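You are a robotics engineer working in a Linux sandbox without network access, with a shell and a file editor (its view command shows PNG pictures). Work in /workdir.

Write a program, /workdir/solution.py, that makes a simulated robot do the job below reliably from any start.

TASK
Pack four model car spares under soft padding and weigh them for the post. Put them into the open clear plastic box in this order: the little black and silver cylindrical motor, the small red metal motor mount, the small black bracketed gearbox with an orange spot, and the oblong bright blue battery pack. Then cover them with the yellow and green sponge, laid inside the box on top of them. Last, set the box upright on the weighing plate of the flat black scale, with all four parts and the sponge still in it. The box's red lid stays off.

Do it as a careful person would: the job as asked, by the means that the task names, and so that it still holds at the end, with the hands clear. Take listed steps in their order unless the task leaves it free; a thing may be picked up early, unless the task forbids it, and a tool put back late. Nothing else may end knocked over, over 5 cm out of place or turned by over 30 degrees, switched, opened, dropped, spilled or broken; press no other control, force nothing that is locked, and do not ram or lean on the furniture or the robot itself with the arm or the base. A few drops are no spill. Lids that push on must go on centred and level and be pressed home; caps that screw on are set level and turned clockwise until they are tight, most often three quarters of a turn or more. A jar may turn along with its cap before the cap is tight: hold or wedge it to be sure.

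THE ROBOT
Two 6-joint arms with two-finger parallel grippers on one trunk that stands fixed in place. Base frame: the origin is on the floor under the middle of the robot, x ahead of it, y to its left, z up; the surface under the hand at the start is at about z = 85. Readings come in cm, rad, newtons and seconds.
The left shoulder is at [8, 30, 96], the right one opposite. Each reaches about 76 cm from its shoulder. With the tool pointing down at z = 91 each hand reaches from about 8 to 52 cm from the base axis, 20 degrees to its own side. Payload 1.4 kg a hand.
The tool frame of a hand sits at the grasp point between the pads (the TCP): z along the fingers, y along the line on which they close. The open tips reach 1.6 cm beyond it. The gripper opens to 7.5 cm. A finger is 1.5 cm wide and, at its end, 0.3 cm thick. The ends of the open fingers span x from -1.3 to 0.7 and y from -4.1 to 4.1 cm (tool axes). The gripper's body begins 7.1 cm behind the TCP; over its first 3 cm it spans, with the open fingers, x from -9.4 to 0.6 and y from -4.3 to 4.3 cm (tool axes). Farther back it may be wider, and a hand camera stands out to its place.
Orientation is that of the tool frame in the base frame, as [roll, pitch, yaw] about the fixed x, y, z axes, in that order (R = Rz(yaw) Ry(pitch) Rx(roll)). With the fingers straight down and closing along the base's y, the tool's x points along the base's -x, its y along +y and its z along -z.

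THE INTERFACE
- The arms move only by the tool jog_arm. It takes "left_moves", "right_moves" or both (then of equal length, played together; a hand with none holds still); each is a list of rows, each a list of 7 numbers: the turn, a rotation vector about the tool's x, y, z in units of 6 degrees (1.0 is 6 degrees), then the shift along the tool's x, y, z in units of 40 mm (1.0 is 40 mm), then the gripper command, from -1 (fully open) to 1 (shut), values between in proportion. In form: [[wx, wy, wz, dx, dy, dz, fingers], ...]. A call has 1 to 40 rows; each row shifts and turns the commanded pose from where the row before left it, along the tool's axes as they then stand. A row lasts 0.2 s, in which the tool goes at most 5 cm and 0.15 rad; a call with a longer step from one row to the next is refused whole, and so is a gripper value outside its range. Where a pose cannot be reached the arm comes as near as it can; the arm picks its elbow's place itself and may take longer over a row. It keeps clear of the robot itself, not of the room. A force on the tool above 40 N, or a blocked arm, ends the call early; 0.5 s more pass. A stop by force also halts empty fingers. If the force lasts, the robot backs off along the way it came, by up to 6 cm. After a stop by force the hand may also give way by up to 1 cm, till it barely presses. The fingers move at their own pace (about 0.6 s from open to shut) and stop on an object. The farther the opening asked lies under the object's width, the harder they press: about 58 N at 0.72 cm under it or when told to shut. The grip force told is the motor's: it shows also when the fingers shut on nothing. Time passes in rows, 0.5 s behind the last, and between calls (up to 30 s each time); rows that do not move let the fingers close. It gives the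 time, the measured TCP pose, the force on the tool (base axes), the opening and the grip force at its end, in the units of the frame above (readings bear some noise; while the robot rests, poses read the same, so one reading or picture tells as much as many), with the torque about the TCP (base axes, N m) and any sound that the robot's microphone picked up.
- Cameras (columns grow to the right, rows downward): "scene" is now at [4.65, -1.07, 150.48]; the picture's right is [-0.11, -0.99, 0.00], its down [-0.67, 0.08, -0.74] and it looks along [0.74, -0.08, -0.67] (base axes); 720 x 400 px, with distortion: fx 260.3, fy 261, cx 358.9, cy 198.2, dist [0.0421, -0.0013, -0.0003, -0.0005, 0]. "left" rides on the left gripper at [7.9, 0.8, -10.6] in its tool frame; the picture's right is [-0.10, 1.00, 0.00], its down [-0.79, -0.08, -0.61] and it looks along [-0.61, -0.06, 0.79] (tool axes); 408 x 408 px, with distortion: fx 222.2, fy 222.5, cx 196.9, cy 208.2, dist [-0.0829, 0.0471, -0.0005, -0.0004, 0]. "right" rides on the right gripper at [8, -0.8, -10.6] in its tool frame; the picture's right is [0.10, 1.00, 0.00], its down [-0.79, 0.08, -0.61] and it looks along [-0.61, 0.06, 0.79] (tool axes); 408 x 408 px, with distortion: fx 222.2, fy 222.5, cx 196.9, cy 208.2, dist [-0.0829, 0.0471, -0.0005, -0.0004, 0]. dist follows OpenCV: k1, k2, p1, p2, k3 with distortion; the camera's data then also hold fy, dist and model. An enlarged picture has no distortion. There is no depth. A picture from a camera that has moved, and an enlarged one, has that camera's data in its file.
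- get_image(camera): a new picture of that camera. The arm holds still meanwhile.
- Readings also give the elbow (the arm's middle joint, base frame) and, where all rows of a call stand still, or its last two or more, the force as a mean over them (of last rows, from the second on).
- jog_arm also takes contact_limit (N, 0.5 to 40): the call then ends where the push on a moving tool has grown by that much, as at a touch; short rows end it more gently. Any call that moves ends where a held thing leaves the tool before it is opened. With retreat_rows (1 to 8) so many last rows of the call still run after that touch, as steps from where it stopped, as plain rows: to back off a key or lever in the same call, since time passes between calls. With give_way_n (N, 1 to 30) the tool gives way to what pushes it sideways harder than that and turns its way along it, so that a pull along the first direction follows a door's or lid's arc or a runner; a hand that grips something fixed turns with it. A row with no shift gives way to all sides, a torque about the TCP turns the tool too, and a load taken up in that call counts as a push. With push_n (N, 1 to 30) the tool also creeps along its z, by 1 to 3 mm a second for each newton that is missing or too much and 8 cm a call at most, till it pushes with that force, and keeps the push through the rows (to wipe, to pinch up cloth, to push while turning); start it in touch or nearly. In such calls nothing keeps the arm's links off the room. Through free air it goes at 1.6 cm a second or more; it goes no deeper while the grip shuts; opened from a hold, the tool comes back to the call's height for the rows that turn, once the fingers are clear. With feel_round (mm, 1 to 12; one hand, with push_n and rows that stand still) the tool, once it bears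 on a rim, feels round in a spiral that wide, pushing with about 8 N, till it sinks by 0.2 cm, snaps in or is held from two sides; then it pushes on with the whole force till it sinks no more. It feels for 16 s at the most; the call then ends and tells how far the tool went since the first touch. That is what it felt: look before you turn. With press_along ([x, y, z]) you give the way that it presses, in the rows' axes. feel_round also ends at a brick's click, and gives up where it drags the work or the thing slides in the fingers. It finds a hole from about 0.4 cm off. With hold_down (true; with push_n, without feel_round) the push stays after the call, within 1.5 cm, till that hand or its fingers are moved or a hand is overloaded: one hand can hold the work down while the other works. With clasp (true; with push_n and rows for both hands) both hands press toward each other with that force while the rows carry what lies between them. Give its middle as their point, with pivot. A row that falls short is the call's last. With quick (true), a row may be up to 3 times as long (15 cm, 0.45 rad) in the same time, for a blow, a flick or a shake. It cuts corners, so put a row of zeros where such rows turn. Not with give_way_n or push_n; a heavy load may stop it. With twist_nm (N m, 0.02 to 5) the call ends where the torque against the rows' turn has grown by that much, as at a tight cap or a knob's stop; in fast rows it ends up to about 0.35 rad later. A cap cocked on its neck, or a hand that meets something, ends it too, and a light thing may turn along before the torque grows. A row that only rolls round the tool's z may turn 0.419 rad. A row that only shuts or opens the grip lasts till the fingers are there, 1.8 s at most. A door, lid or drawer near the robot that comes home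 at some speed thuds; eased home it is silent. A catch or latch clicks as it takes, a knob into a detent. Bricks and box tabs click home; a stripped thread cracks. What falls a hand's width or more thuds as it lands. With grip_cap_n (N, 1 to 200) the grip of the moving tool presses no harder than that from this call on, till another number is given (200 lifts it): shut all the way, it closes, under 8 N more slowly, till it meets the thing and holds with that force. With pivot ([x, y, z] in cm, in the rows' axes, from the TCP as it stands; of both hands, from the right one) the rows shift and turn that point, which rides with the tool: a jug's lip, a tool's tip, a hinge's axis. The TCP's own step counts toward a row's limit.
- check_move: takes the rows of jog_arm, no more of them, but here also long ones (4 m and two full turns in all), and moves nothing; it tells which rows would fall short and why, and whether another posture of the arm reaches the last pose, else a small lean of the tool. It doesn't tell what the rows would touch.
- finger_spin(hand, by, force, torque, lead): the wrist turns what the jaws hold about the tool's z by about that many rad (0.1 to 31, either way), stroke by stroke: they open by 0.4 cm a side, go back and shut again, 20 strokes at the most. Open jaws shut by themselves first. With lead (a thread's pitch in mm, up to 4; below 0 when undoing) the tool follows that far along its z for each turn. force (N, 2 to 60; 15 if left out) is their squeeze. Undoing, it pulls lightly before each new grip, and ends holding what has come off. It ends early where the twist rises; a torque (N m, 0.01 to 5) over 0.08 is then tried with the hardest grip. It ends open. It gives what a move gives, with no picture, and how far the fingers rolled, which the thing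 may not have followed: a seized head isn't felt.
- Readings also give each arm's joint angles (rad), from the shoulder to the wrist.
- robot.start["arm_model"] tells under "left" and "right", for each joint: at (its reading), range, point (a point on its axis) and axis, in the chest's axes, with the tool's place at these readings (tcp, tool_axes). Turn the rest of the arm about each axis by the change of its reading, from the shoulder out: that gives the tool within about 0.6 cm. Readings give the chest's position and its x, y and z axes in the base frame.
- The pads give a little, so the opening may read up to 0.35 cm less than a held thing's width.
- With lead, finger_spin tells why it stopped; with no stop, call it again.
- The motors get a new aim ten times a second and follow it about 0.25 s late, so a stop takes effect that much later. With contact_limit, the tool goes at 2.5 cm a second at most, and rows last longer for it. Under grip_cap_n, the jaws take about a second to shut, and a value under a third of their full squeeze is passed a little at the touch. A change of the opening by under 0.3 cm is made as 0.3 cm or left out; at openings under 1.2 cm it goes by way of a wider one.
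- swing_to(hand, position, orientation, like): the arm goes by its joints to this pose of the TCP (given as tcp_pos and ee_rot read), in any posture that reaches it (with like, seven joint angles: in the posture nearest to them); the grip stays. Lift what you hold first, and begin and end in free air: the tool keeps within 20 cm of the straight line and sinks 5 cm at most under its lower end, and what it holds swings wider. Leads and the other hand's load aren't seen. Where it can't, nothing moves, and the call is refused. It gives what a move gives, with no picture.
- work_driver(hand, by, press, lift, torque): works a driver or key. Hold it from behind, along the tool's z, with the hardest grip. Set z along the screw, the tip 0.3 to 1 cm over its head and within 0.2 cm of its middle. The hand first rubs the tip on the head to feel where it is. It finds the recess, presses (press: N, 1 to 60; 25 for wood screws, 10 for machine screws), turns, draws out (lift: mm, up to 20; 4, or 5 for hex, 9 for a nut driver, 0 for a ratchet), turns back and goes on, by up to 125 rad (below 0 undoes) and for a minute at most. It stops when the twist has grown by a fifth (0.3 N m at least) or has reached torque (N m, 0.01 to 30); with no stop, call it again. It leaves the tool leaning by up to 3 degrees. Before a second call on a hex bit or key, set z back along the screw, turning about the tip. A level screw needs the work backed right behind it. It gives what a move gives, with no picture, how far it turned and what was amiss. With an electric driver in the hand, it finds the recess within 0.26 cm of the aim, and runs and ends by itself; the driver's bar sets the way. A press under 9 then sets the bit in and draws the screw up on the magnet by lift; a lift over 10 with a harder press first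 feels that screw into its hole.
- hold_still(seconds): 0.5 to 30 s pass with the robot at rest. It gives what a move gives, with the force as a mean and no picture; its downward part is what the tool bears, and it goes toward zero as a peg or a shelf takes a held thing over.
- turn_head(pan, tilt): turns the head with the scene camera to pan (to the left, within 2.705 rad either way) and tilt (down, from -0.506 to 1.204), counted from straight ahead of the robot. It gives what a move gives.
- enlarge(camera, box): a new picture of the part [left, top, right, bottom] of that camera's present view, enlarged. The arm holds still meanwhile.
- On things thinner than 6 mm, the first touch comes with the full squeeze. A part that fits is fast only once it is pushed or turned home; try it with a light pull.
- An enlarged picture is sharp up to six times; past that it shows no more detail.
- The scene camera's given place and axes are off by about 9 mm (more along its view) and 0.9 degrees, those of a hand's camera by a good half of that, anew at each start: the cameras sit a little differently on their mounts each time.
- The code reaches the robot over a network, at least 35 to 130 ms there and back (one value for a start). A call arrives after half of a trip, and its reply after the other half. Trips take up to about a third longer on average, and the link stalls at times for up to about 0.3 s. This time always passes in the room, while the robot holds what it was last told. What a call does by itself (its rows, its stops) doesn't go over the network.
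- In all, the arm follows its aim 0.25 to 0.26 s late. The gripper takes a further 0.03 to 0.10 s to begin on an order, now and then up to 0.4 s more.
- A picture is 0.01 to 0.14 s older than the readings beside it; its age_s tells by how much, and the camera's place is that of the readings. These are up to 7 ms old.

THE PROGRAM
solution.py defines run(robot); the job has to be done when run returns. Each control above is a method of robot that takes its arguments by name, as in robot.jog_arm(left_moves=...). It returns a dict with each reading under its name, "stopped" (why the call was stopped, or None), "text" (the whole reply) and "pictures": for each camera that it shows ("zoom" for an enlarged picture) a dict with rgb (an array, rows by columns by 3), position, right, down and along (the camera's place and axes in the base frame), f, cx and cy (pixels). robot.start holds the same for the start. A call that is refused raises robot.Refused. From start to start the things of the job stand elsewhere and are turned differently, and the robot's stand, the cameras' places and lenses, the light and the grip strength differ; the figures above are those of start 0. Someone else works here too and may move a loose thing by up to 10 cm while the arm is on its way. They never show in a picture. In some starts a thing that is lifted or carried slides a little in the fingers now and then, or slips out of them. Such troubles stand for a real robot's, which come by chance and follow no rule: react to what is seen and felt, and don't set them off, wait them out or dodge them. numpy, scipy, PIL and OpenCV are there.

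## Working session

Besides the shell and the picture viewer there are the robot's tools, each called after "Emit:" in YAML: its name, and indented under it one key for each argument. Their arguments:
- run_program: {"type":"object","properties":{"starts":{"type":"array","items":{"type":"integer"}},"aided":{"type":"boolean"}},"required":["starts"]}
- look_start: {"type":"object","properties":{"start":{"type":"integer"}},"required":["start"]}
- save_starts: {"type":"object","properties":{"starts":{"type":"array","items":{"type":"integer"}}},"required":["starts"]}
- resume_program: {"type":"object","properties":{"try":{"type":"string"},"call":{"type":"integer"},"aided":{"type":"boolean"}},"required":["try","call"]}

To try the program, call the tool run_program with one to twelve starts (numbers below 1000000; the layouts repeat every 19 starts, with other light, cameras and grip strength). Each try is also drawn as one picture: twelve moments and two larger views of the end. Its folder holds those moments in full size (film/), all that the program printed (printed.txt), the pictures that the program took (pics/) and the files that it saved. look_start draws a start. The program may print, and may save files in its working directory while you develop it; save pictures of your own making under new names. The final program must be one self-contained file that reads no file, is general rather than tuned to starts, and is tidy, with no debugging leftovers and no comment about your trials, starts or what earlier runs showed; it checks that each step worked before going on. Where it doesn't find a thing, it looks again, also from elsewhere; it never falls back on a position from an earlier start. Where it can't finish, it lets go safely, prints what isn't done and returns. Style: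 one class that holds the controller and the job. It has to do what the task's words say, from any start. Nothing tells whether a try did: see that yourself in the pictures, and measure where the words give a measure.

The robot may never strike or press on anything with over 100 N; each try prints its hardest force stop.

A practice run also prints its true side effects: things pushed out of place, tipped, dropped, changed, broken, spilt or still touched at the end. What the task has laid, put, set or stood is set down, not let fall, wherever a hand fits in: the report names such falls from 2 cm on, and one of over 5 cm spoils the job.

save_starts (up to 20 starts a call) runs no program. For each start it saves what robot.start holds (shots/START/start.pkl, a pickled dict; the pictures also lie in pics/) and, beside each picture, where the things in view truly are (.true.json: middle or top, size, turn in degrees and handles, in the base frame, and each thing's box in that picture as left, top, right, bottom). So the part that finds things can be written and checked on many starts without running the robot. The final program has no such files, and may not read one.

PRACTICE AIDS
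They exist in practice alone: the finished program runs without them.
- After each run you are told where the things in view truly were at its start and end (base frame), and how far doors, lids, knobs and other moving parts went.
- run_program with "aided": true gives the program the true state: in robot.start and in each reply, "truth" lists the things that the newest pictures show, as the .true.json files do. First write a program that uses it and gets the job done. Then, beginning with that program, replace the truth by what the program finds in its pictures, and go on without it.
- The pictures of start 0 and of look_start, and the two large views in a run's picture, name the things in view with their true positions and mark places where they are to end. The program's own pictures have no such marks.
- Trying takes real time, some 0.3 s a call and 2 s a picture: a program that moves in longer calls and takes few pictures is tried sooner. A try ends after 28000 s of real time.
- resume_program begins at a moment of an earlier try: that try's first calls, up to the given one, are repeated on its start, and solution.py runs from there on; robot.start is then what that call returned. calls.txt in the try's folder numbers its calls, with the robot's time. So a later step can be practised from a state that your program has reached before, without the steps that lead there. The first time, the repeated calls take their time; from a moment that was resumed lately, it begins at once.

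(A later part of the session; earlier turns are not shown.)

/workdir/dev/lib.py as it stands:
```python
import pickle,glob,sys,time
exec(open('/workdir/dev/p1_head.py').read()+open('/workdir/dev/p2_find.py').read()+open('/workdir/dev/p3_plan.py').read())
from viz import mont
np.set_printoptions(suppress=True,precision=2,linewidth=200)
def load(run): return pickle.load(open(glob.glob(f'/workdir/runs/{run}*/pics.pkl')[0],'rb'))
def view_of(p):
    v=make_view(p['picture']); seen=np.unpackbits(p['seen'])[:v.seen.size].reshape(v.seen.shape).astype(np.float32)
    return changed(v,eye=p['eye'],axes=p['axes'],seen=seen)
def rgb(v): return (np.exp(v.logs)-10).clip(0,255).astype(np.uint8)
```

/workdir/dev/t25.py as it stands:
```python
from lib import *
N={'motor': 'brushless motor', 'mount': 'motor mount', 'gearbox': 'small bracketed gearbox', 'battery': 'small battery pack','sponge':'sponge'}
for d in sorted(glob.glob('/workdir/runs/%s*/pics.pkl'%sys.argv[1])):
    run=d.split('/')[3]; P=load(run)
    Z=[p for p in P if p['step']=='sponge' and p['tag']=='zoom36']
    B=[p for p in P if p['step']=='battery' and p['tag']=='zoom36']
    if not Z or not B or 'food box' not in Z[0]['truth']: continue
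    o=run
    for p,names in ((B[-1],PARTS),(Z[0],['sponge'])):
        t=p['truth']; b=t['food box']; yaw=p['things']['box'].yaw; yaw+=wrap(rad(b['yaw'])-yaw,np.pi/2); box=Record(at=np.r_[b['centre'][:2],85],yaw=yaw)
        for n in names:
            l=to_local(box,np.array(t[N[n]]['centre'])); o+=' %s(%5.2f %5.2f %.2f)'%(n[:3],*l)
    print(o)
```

View /tmp/a.png

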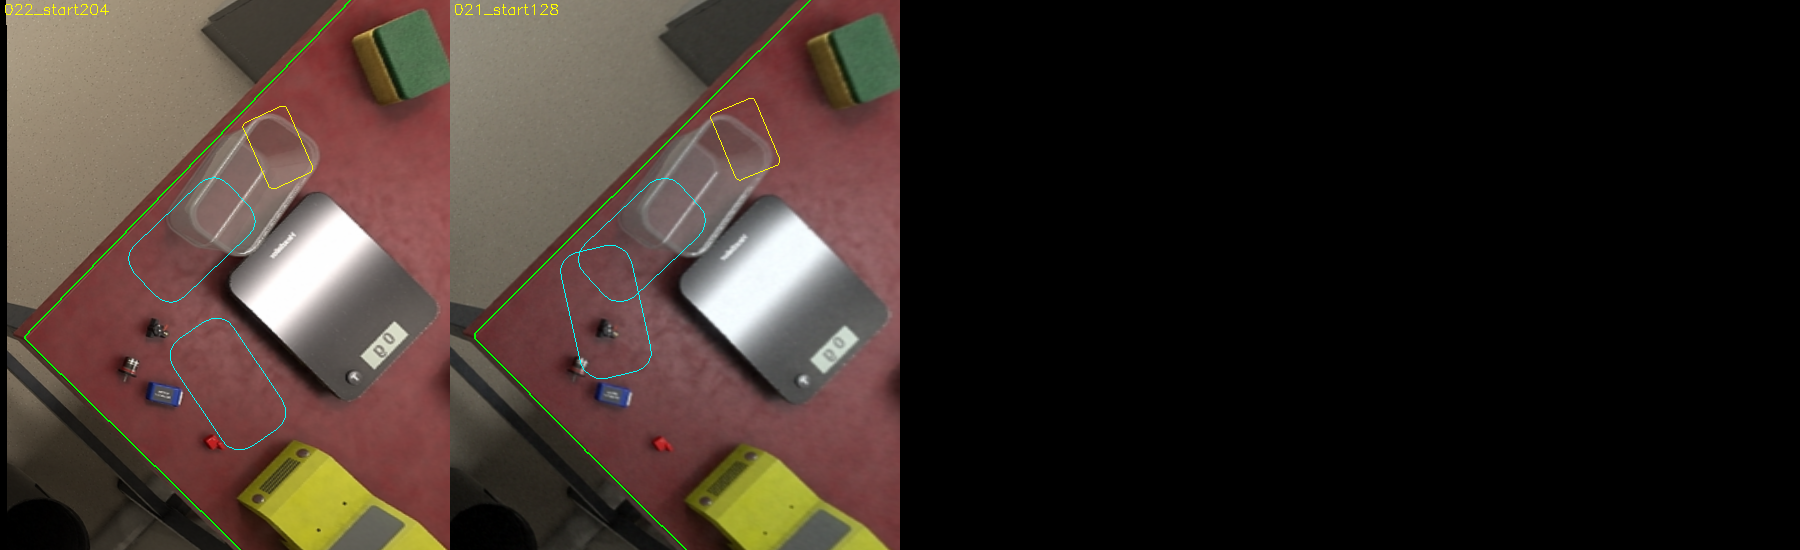

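Emit:
run_program:
  starts: [223,242,261,219,238,192,194,198,205,208]
  aided: true

```text
start 223: the program ran to its end; ended at 524 s after 222 calls; force stops 0; side effects: none; picture: runs/023_start223/film.png
truly, at the start (base frame, cm): brushless motor middle [43.3, 12.7, 85.8], turned 22.0 degrees; food box middle [54.7, -9.1, 88.0], turned -53.0 degrees; motor mount middle [53.9, 22.7, 85.5], turned -35.0 degrees; small bracketed gearbox middle [47.1, 8.3, 85.6], turned 28.0 degrees; small battery pack middle [47.7, 16.3, 85.5], turned -166.0 degrees; sponge middle [76.7, -24.9, 86.6]; scale pan top [66.6, 3.0, 86.8], turned 135.0 degrees; pickup body shell middle [69.6, 35.0, 88.8], turned -45.0 degrees; scale tare button middle [70.1, 14.2, 86.9], slid to -0.0 (shut 0.0, open 0.2); scale middle [67.9, 4.2, 85.9], turned 135.0 degrees
truly, at the end (base frame, cm): brushless motor middle [46.2, 3.3, 86.2], turned 41.0 degrees; food box middle [50.0, -1.2, 88.0], turned -49.0 degrees; motor mount middle [51.5, 0.1, 85.9], turned -138.0 degrees; small bracketed gearbox middle [48.6, -2.2, 86.0], turned 12.0 degrees; small battery pack middle [47.7, 16.3, 85.5], turned -166.0 degrees; sponge middle [76.7, -24.9, 86.6]; scale pan top [66.6, 3.0, 86.8], turned 135.0 degrees
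truly, parts that move: scale tare button slides from 0 (shut) to 2 (open) mm: -0 at the start, -0 to -0 on the way, -0 at the end; throttle stick turns from 0 (shut) to 25 (open) degrees: 0 at the start, 0 to 0 on the way, 0 at the end; radio power switch slides from 0 (shut) to 10 (open) mm: 0 at the start, 0 to 0 on the way, 0 at the end; steering stick turns from 0 (shut) to 25 (open) degrees: -0 at the start, -0 to -0 on the way, -0 at the end
Not done: gearbox, battery, sponge, box (the gearbox is not to be seen).

start 242: the program ran to its end; ended at 545 s after 269 calls; force stops 0; side effects: none; picture: runs/023_start242/film.png
truly, at the start (base frame, cm): brushless motor middle [43.3, 12.7, 85.8], turned 22.0 degrees; food box middle [54.7, -9.1, 88.0], turned -53.0 degrees; motor mount middle [53.9, 22.7, 85.5], turned -35.0 degrees; small bracketed gearbox middle [47.1, 8.3, 85.6], turned 28.0 degrees; small battery pack middle [47.7, 16.3, 85.5], turned -166.0 degrees; sponge middle [76.7, -24.9, 86.6]; scale pan top [66.6, 3.0, 86.8], turned 135.0 degrees; pickup body shell middle [69.6, 35.0, 88.8], turned -45.0 degrees; scale middle [67.9, 4.2, 85.9], turned 135.0 degrees
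truly, at the end (base frame, cm): brushless motor middle [64.5, 1.8, 88.0], turned 115.0 degrees; food box middle [67.2, 3.0, 89.8], turned 26.0 degrees; motor mount middle [67.4, 5.0, 87.7], turned -53.0 degrees; sponge middle [67.6, 3.3, 90.1]
truly, parts that move: scale tare button slides from 0 (shut) to 2 (open) mm: -0 at the start, -0 to -0 on the way, -0 at the end; throttle stick turns from 0 (shut) to 25 (open) degrees: 0 at the start, 0 to 0 on the way, 0 at the end; radio power switch slides from 0 (shut) to 10 (open) mm: 0 at the start, 0 to 0 on the way, 0 at the end; front right wheel turns from 0 (shut) to 360 (open) degrees: -0 at the start, -0 to -0 on the way, -0 at the end; steering tie rod turns from 0 (shut) to 30 (open) degrees: -0 at the start, -0 to -0 on the way, -0 at the end; steering stick turns from 0 (shut) to 25 (open) degrees: -0 at the start, -0 to -0 on the way, -0 at the end; left steering knuckle turns from 0 (shut) to 28 (open) degrees: 0 at the start, 0 to 0 on the way, 0 at the end; battery strap turns from 0 (shut) to 180 (open) degrees: 180 at the start, 180 to 180 on the way, 180 at the end

start 261: the program ran to its end; ended at 551 s after 274 calls; force stops 0; side effects: none; picture: runs/023_start261/film.png
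truly, at the start (base frame, cm): brushless motor middle [43.3, 12.7, 85.8], turned 22.0 degrees; food box middle [54.7, -9.1, 88.0], turned -53.0 degrees; motor mount middle [53.9, 22.7, 85.5], turned -35.0 degrees; small bracketed gearbox middle [47.1, 8.3, 85.6], turned 28.0 degrees; small battery pack middle [47.7, 16.3, 85.5], turned -166.0 degrees; sponge middle [76.7, -24.9, 86.6]; scale pan top [66.6, 3.0, 86.8], turned 135.0 degrees; pickup body shell middle [69.6, 35.0, 88.8], turned -45.0 degrees; scale tare button middle [70.1, 14.2, 86.9], slid to -0.0 (shut 0.0, open 0.2); scale middle [67.9, 4.2, 85.9], turned 135.0 degrees
truly, at the end (base frame, cm): brushless motor middle [64.5, 0.4, 88.0], turned 160.0 degrees; food box middle [66.9, 2.4, 89.8], turned 47.0 degrees; motor mount middle [66.3, 3.1, 87.7], turned -34.0 degrees; sponge middle [67.4, 3.1, 90.1]
truly, parts that move: scale tare button slides from 0 (shut) to 2 (open) mm: -0 at the start, -0 to -0 on the way, -0 at the end; throttle stick turns from 0 (shut) to 25 (open) degrees: 0 at the start, 0 to 0 on the way, 0 at the end; radio power switch slides from 0 (shut) to 10 (open) mm: 0 at the start, 0 to 0 on the way, 0 at the end; steering stick turns from 0 (shut) to 25 (open) degrees: -0 at the start, -0 to -0 on the way, -0 at the end; front right wheel turns from 0 (shut) to 360 (open) degrees: -0 at the start, -0 to -0 on the way, -0 at the end; steering tie rod turns from 0 (shut) to 30 (open) degrees: -0 at the start, -0 to -0 on the way, -0 at the end

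start 219: the program ran to its end; ended at 487 s after 251 calls; force stops 0; side effects: none; picture: runs/023_start219/film.png
truly, at the start (base frame, cm): brushless motor middle [39.8, 10.4, 85.8], turned 44.0 degrees; food box middle [51.7, -6.3, 88.0], turned -48.0 degrees; motor mount middle [59.8, 17.5, 85.5], turned 120.0 degrees; small bracketed gearbox middle [50.7, 7.8, 85.6], turned -45.0 degrees; small battery pack middle [51.6, 23.2, 85.5], turned 117.0 degrees; sponge middle [74.7, -18.0, 86.6]; scale pan top [66.6, 3.0, 86.8], turned 135.0 degrees; pickup body shell middle [69.6, 35.0, 88.8], turned -45.0 degrees; scale tare button middle [70.1, 14.2, 86.9], slid to -0.0 (shut 0.0, open 0.2); scale middle [67.9, 4.2, 85.9], turned 135.0 degrees
truly, at the end (base frame, cm): brushless motor middle [64.7, 5.5, 88.0], turned 31.0 degrees; food box middle [66.8, 3.2, 89.8], turned -50.0 degrees; motor mount middle [68.3, 2.0, 87.7], turned 35.0 degrees; small bracketed gearbox middle [65.6, 1.1, 87.8], turned -95.0 degrees; small battery pack middle [69.2, -0.8, 87.7], turned 112.0 degrees; sponge middle [67.3, 2.7, 90.1]
truly, parts that move: scale tare button slides from 0 (shut) to 2 (open) mm: -0 at the start, -0 to -0 on the way, -0 at the end; throttle stick turns from 0 (shut) to 25 (open) degrees: 0 at the start, 0 to 0 on the way, 0 at the end; radio power switch slides from 0 (shut) to 10 (open) mm: 0 at the start, 0 to 0 on the way, 0 at the end; steering stick turns from 0 (shut) to 25 (open) degrees: -0 at the start, -0 to -0 on the way, -0 at the end; front right wheel turns from 0 (shut) to 360 (open) degrees: -0 at the start, -0 to -0 on the way, -0 at the end

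start 238: the program ran to its end; ended at 476 s after 251 calls; force stops 0; side effects: none; picture: runs/023_start238/film.png
truly, at the start (base frame, cm): brushless motor middle [39.8, 10.4, 85.8], turned 44.0 degrees; food box middle [51.7, -6.3, 88.0], turned -48.0 degrees; motor mount middle [59.8, 17.5, 85.5], turned 120.0 degrees; small bracketed gearbox middle [50.7, 7.8, 85.6], turned -45.0 degrees; small battery pack middle [51.6, 23.2, 85.5], turned 117.0 degrees; sponge middle [74.7, -18.0, 86.6]; scale pan top [66.6, 3.0, 86.8], turned 135.0 degrees; pickup body shell middle [69.6, 35.0, 88.8], turned -45.0 degrees; scale tare button middle [70.1, 14.2, 86.9], slid to -0.0 (shut 0.0, open 0.2); scale middle [67.9, 4.2, 85.9], turned 135.0 degrees
truly, at the end (base frame, cm): food box middle [67.0, 2.7, 89.8], turned -137.0 degrees; small bracketed gearbox middle [65.6, 2.5, 87.8], turned -52.0 degrees; small battery pack middle [64.4, -0.4, 87.7], turned 120.0 degrees; sponge middle [67.1, 2.6, 90.2]; scale pan top [66.6, 3.0, 86.8], turned 135.0 degrees
truly, parts that move: scale tare button slides from 0 (shut) to 2 (open) mm: -0 at the start, -0 to -0 on the way, -0 at the end; throttle stick turns from 0 (shut) to 25 (open) degrees: 0 at the start, 0 to 0 on the way, 0 at the end; radio power switch slides from 0 (shut) to 10 (open) mm: 0 at the start, 0 to 0 on the way, 0 at the end; steering stick turns from 0 (shut) to 25 (open) degrees: -0 at the start, -0 to -0 on the way, -0 at the end; battery box lid turns from 0 (shut) to 105 (open) degrees: -0 at the start, -0 to -0 on the way, -0 at the end; front right wheel turns from 0 (shut) to 360 (open) degrees: -0 at the start, -0 to -0 on the way, -0 at the end

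start 192: the program ran to its end; ended at 345 s after 197 calls; force stops 0; side effects: none; picture: runs/023_start192/film.png
truly, at the start (base frame, cm): brushless motor middle [43.1, 16.8, 85.8], turned 4.0 degrees; food box middle [45.0, -5.0, 88.0], turned -90.0 degrees; motor mount middle [55.8, 19.7, 85.5], turned -108.0 degrees; small bracketed gearbox middle [60.4, 9.4, 85.6], turned 109.0 degrees; small battery pack middle [45.0, 9.3, 85.5], turned 174.0 degrees; sponge middle [50.8, -23.1, 86.6]; scale pan top [59.2, -5.0, 86.8], turned 90.0 degrees; scale middle [61.0, -5.0, 85.9], turned 90.0 degrees; scale tare button middle [69.6, 0.5, 86.9], slid to -0.0 (shut 0.0, open 0.2); front right wheel middle [73.1, -58.0, 96.6], turned to -0.0 degrees (shut 0.0, open 360.0)
truly, at the end (base frame, cm): brushless motor middle [59.5, -1.8, 88.0], turned 99.0 degrees; food box middle [58.9, -4.9, 89.8], turned -89.0 degrees; motor mount middle [60.6, -4.8, 87.7], turned -89.0 degrees; small bracketed gearbox middle [58.2, -5.3, 87.8], turned 93.0 degrees; small battery pack middle [59.2, -8.6, 87.7], turned 179.0 degrees; sponge middle [59.1, -5.2, 90.1]; scale pan top [59.2, -5.0, 86.8], turned 90.0 degrees
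truly, parts that move: scale tare button slides from 0 (shut) to 2 (open) mm: -0 at the start, -0 to -0 on the way, -0 at the end; front right wheel turns from 0 (shut) to 360 (open) degrees: -0 at the start, -0 to -0 on the way, -0 at the end; battery strap turns from 0 (shut) to 180 (open) degrees: 180 at the start, 180 to 180 on the way, 180 at the end; front left wheel turns from 0 (shut) to 360 (open) degrees: -0 at the start, -0 to -0 on the way, -0 at the end; left steering knuckle turns from 0 (shut) to 28 (open) degrees: 0 at the start, 0 to 0 on the way, 0 at the end; steering tie rod turns from 0 (shut) to 30 (open) degrees: -0 at the start, -0 to -0 on the way, -0 at the end; steering servo arm turns from 0 (shut) to 30 (open) degrees: 0 at the start, 0 to 0 on the way, 0 at the end; radio power switch slides from 0 (shut) to 10 (open) mm: 0 at the start, 0 to 0 on the way, 0 at the end

start 194: the program ran to its end; ended at 360 s after 204 calls; force stops 0; side effects: none; picture: runs/023_start194/film.png
truly, at the start (base frame, cm): brushless motor middle [41.2, 23.1, 85.8], turned 7.0 degrees; food box middle [45.0, -5.0, 88.0], turned -90.0 degrees; motor mount middle [41.7, 18.1, 85.5], turned 112.0 degrees; small bracketed gearbox middle [59.1, 14.6, 85.6], turned 146.0 degrees; small battery pack middle [61.0, 22.6, 85.5], turned 150.0 degrees; sponge middle [62.7, -24.0, 86.6]; scale pan top [59.2, -5.0, 86.8], turned 90.0 degrees; scale middle [61.0, -5.0, 85.9], turned 90.0 degrees; scale tare button middle [69.6, 0.5, 86.9], slid to -0.0 (shut 0.0, open 0.2); front right wheel middle [73.1, -58.0, 96.6], turned to -0.0 degrees (shut 0.0, open 360.0); light kit lead middle [74.3, -58.5, 85.9], turned -90.0 degrees
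truly, at the end (base frame, cm): brushless motor middle [59.7, -1.5, 88.0], turned 88.0 degrees; food box middle [59.4, -4.8, 89.8], turned -90.0 degrees; motor mount middle [61.6, -4.6, 87.7], turned 91.0 degrees; small bracketed gearbox middle [59.2, -4.6, 87.8], turned -171.0 degrees; small battery pack middle [59.3, -8.1, 87.7], turned 166.0 degrees; sponge middle [59.5, -5.1, 90.1]; scale pan top [59.2, -5.0, 86.8], turned 90.0 degrees
truly, parts that move: scale tare button slides from 0 (shut) to 2 (open) mm: -0 at the start, -0 to -0 on the way, -0 at the end; front right wheel turns from 0 (shut) to 360 (open) degrees: -0 at the start, -0 to -0 on the way, -0 at the end; throttle stick turns from 0 (shut) to 25 (open) degrees: 0 at the start, 0 to 0 on the way, 0 at the end; radio power switch slides from 0 (shut) to 10 (open) mm: 0 at the start, 0 to 0 on the way, 0 at the end; battery strap turns from 0 (shut) to 180 (open) degrees: 180 at the start, 180 to 180 on the way, 180 at the end; steering tie rod turns from 0 (shut) to 30 (open) degrees: -0 at the start, -0 to -0 on the way, -0 at the end; left steering knuckle turns from 0 (shut) to 28 (open) degrees: 0 at the start, 0 to 0 on the way, 0 at the end; front left wheel turns from 0 (shut) to 360 (open) degrees: -0 at the start, -0 to -0 on the way, -0 at the end

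start 198: the program ran to its end; ended at 379 s after 213 calls; force stops 0; side effects: none; picture: runs/023_start198/film.png
truly, at the start (base frame, cm): brushless motor middle [39.1, 13.3, 85.8], turned 94.0 degrees; food box middle [40.0, -10.0, 88.0], turned -90.0 degrees; motor mount middle [40.6, 1.9, 85.5], turned 33.0 degrees; small bracketed gearbox middle [49.7, 18.8, 85.6], turned -138.0 degrees; small battery pack middle [48.8, 13.8, 85.5], turned 75.0 degrees; sponge middle [43.4, -33.8, 86.6]; scale pan top [54.2, -10.0, 86.8], turned 90.0 degrees; scale middle [56.0, -10.0, 85.9], turned 90.0 degrees; scale tare button middle [64.6, -4.5, 86.9], slid to -0.0 (shut 0.0, open 0.2); pickup body shell middle [78.9, 10.5, 88.8], turned -90.0 degrees
truly, at the end (base frame, cm): brushless motor middle [54.7, -6.1, 88.0], turned 99.0 degrees; food box middle [54.5, -9.4, 89.8], turned -90.0 degrees; motor mount middle [56.6, -9.3, 87.7], turned 90.0 degrees; small bracketed gearbox middle [53.5, -9.6, 87.8], turned -91.0 degrees; small battery pack middle [54.9, -13.5, 87.7], turned 178.0 degrees; sponge middle [54.7, -9.6, 90.1]; scale pan top [54.2, -10.0, 86.8], turned 90.0 degrees
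truly, parts that move: scale tare button slides from 0 (shut) to 2 (open) mm: -0 at the start, -0 to -0 on the way, -0 at the end; throttle stick turns from 0 (shut) to 25 (open) degrees: 0 at the start, 0 to 0 on the way, 0 at the end; radio power switch slides from 0 (shut) to 10 (open) mm: 0 at the start, 0 to 0 on the way, 0 at the end; steering stick turns from 0 (shut) to 25 (open) degrees: -0 at the start, -0 to -0 on the way, -0 at the end; front right wheel turns from 0 (shut) to 360 (open) degrees: -0 at the start, -0 to -0 on the way, -0 at the end; battery strap turns from 0 (shut) to 180 (open) degrees: 180 at the start, 180 to 180 on the way, 180 at the end

start 205: the program ran to its end; ended at 333 s after 199 calls; force stops 0; side effects: none; picture: runs/023_start205/film.png
truly, at the start (base frame, cm): brushless motor middle [45.4, 19.0, 85.8], turned -7.0 degrees; food box middle [45.0, -5.0, 88.0], turned -90.0 degrees; motor mount middle [52.9, 7.5, 85.5], turned -45.0 degrees; small bracketed gearbox middle [47.1, 11.4, 85.6], turned 54.0 degrees; small battery pack middle [61.3, 20.5, 85.5], turned -165.0 degrees; sponge middle [56.4, -29.2, 86.6]; scale pan top [59.2, -5.0, 86.8], turned 90.0 degrees; scale middle [61.0, -5.0, 85.9], turned 90.0 degrees; scale tare button middle [69.6, 0.5, 86.9], slid to -0.0 (shut 0.0, open 0.2); front right wheel middle [73.1, -58.0, 96.6], turned to -0.0 degrees (shut 0.0, open 360.0)
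truly, at the end (base frame, cm): brushless motor middle [58.9, -1.5, 88.0], turned 99.0 degrees; food box middle [58.5, -4.7, 89.8], turned -90.0 degrees; motor mount middle [60.2, -4.6, 87.7], turned -1.0 degrees; small bracketed gearbox middle [57.8, -4.4, 87.8], turned 89.0 degrees; small battery pack middle [59.1, -8.2, 87.7], turned 176.0 degrees; sponge middle [58.7, -4.9, 90.1]; scale pan top [59.2, -5.0, 86.8], turned 90.0 degrees
truly, parts that move: scale tare button slides from 0 (shut) to 2 (open) mm: -0 at the start, -0 to -0 on the way, -0 at the end; front right wheel turns from 0 (shut) to 360 (open) degrees: -0 at the start, -0 to -0 on the way, -0 at the end; throttle stick turns from 0 (shut) to 25 (open) degrees: 0 at the start, 0 to 0 on the way, 0 at the end; radio power switch slides from 0 (shut) to 10 (open) mm: 0 at the start, 0 to 0 on the way, 0 at the end; steering stick turns from 0 (shut) to 25 (open) degrees: -0 at the start, -0 to -0 on the way, -0 at the end; battery strap turns from 0 (shut) to 180 (open) degrees: 180 at the start, 180 to 180 on the way, 180 at the end

start 208: the program ran to its end; ended at 348 s after 203 calls; force stops 0; side effects: none; picture: runs/023_start208/film.png
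truly, at the start (base frame, cm): brushless motor middle [44.9, 7.2, 85.8], turned -99.0 degrees; food box middle [45.0, -5.0, 88.0], turned -90.0 degrees; motor mount middle [39.9, 13.1, 85.5], turned -113.0 degrees; small bracketed gearbox middle [55.6, 19.1, 85.6], turned -6.0 degrees; small battery pack middle [64.0, 18.4, 85.5], turned -2.0 degrees; sponge middle [60.9, -21.1, 86.6]; scale pan top [59.2, -5.0, 86.8], turned 90.0 degrees; scale middle [61.0, -5.0, 85.9], turned 90.0 degrees; scale tare button middle [69.6, 0.5, 86.9], slid to -0.0 (shut 0.0, open 0.2); front right wheel middle [73.1, -58.0, 96.6], turned to -0.0 degrees (shut 0.0, open 360.0); light kit lead middle [74.3, -58.5, 85.9], turned -90.0 degrees
truly, at the end (base frame, cm): brushless motor middle [59.5, -0.9, 88.0], turned -92.0 degrees; food box middle [58.8, -4.7, 89.8], turned -89.0 degrees; motor mount middle [60.6, -4.6, 87.7], turned -88.0 degrees; small bracketed gearbox middle [57.8, -4.5, 87.8], turned 7.0 degrees; small battery pack middle [59.2, -8.1, 87.7], turned -2.0 degrees; sponge middle [58.8, -5.0, 90.1]
truly, parts that move: scale tare button slides from 0 (shut) to 2 (open) mm: -0 at the start, -0 to -0 on the way, -0 at the end; front right wheel turns from 0 (shut) to 360 (open) degrees: -0 at the start, -0 to -0 on the way, -0 at the end; battery strap turns from 0 (shut) to 180 (open) degrees: 180 at the start, 180 to 180 on the way, 180 at the end; front left wheel turns from 0 (shut) to 360 (open) degrees: -0 at the start, -0 to -0 on the way, -0 at the end; steering tie rod turns from 0 (shut) to 30 (open) degrees: -0 at the start, -0 to -0 on the way, -0 at the end; left steering knuckle turns from 0 (shut) to 28 (open) degrees: 0 at the start, 0 to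 0 on the way, 0 at the end; throttle stick turns from 0 (shut) to 25 (open) degrees: 0 at the start, 0 to 0 on the way, 0 at the end; radio power switch slides from 0 (shut) to 10 (open) mm: 0 at the start, 0 to 0 on the way, 0 at the end
```

```bash
cd /workdir/dev; python sumry.py 023; python t25.py 023
```

```text
023_start192 343.9 gea:fp0@192 bat:fp0@238 w4.51 (0.40,0.50 y2 s0.93) (0.42,0.59 y0 s0.92) 
023_start194 359.1 w4.62 spo:reg0@274 spo:reg0@274 (0.30,0.50 y2 s0.91) (0.41,0.59 y2 s0.90) 
023_start198 377.8 gea:PICKFAIL@164 spo:reg0@282 w4.90 (0.20,0.50 y0 s0.93) (0.41,0.70 y0 s0.90) 
023_start205 332.6 w3.91 spo:reg0@259 (0.20,0.50 y0 s0.92) (0.31,0.79 y2 s0.89) 
023_start208 346.7 gea:fp0@186 bat:fp0@238 w4.58 (0.50,0.40 y4 s0.93) (0.51,0.38 y2 s0.93) 
023_start219 485.9 mou:reg0@134 mou:reg0@134 gea:PICKFAIL@192 gea:reg0@242 gea:reg0@242 gea:fp0@265 bat:fp0@321 spo:drag@321 spo:moved@330 spo:drag@336 w4.20 (1.05,0.25 y-2 s0.86) box:descF@469 (0.63,0.13 y0 s0.87) 
023_start223 523.6 mot:fetch@44 mot:PICKFAIL@94 mot:fetch@101 gea:moved@324 gea:reg0@337 gea:reg0@337 gea:fp0@357 gea:fp0@357 gea:moved@374 gea:PICKFAIL@374 gea:moved@398 gea:descF@411 gea:PICKFAIL@417 gea:fp0@424 gea:fp0@424 gea:SEARCH@424 gea:LETGO@523 Not done: gearbox, battery, sponge, box (the gearbox is not to be seen).
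023_start238 475.7 gea:fetch@150 gea:descF@214 spo:drag@330 w4.58 (-0.24,0.32 y-2 s0.92) (-0.44,0.55 y2 s0.90) 
023_start242 543.9 mot:fetch@45 gea:reg0@259 gea:reg0@259 spo:drag@340 spo:fetch@372 w0.67 w4.83 (0.73,-0.00 y4 s0.91) box:reg0@511 box:reg0@511 box:descF@529 (0.49,-0.14 y4 s0.94) 
023_start261 550.4 mot:fetch@46 gea:fetch@218 gea:reg0@259 gea:reg0@259 spo:drag@405 spo:reg0@416 spo:reg0@416 w3.88 (0.92,-0.11 y4 s0.93) box:descF@536 (0.92,-0.08 y6 s0.94) 
023_start192 mot(-3.10  0.50 1.20) mou( 0.00  1.60 0.90) gea( 0.40 -0.90 1.00) bat( 3.70  0.20 0.90) spo( 0.30  0.10 3.30)
023_start194 mot(-3.30  0.30 1.20) mou(-0.20  2.10 0.90) gea(-0.20 -0.30 1.00) bat( 3.30 -0.10 0.90) spo( 0.30 -0.00 3.30)
023_start198 mot(-3.30  0.20 1.20) mou(-0.10  2.20 0.90) gea( 0.20 -0.90 1.00) bat( 4.00  0.40 0.90) spo( 0.10  0.20 3.30)
023_start205 mot(-3.20  0.20 1.20) mou(-0.10  1.70 0.90) gea(-0.30 -0.80 1.00) bat( 3.40  0.50 0.90) spo( 0.20  0.20 3.30)
023_start208 mot(-3.80  0.70 1.20) mou(-0.10  1.80 0.90) gea(-0.30 -1.00 1.00) bat( 3.40  0.30 0.90) spo( 0.30 -0.00 3.30)
023_start219 mot(-3.05  0.05 1.20) mou( 1.41  1.42 0.90) gea( 0.97 -2.22 1.00) bat( 4.81  0.11 0.90) spo( 0.84  0.17 3.30)
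023_start238 mot(-3.06  0.02 1.20) mou( 0.55  1.57 0.90) gea( 1.04 -0.84 1.00) bat( 3.97  0.44 0.90) spo(-0.12  0.16 3.40)
023_start242 mot(-2.90  0.07 1.20) mou( 1.06  1.77 0.90) gea( 0.71 -1.70 1.00) bat( 4.10  0.14 0.90) spo( 0.66  0.13 3.30)
023_start261 mot(-2.97  0.29 1.20) mou( 0.30  0.81 0.90) gea(-0.13 -1.78 1.00) bat( 3.55 -0.26 0.90) spo( 0.97  0.17 3.30)
```

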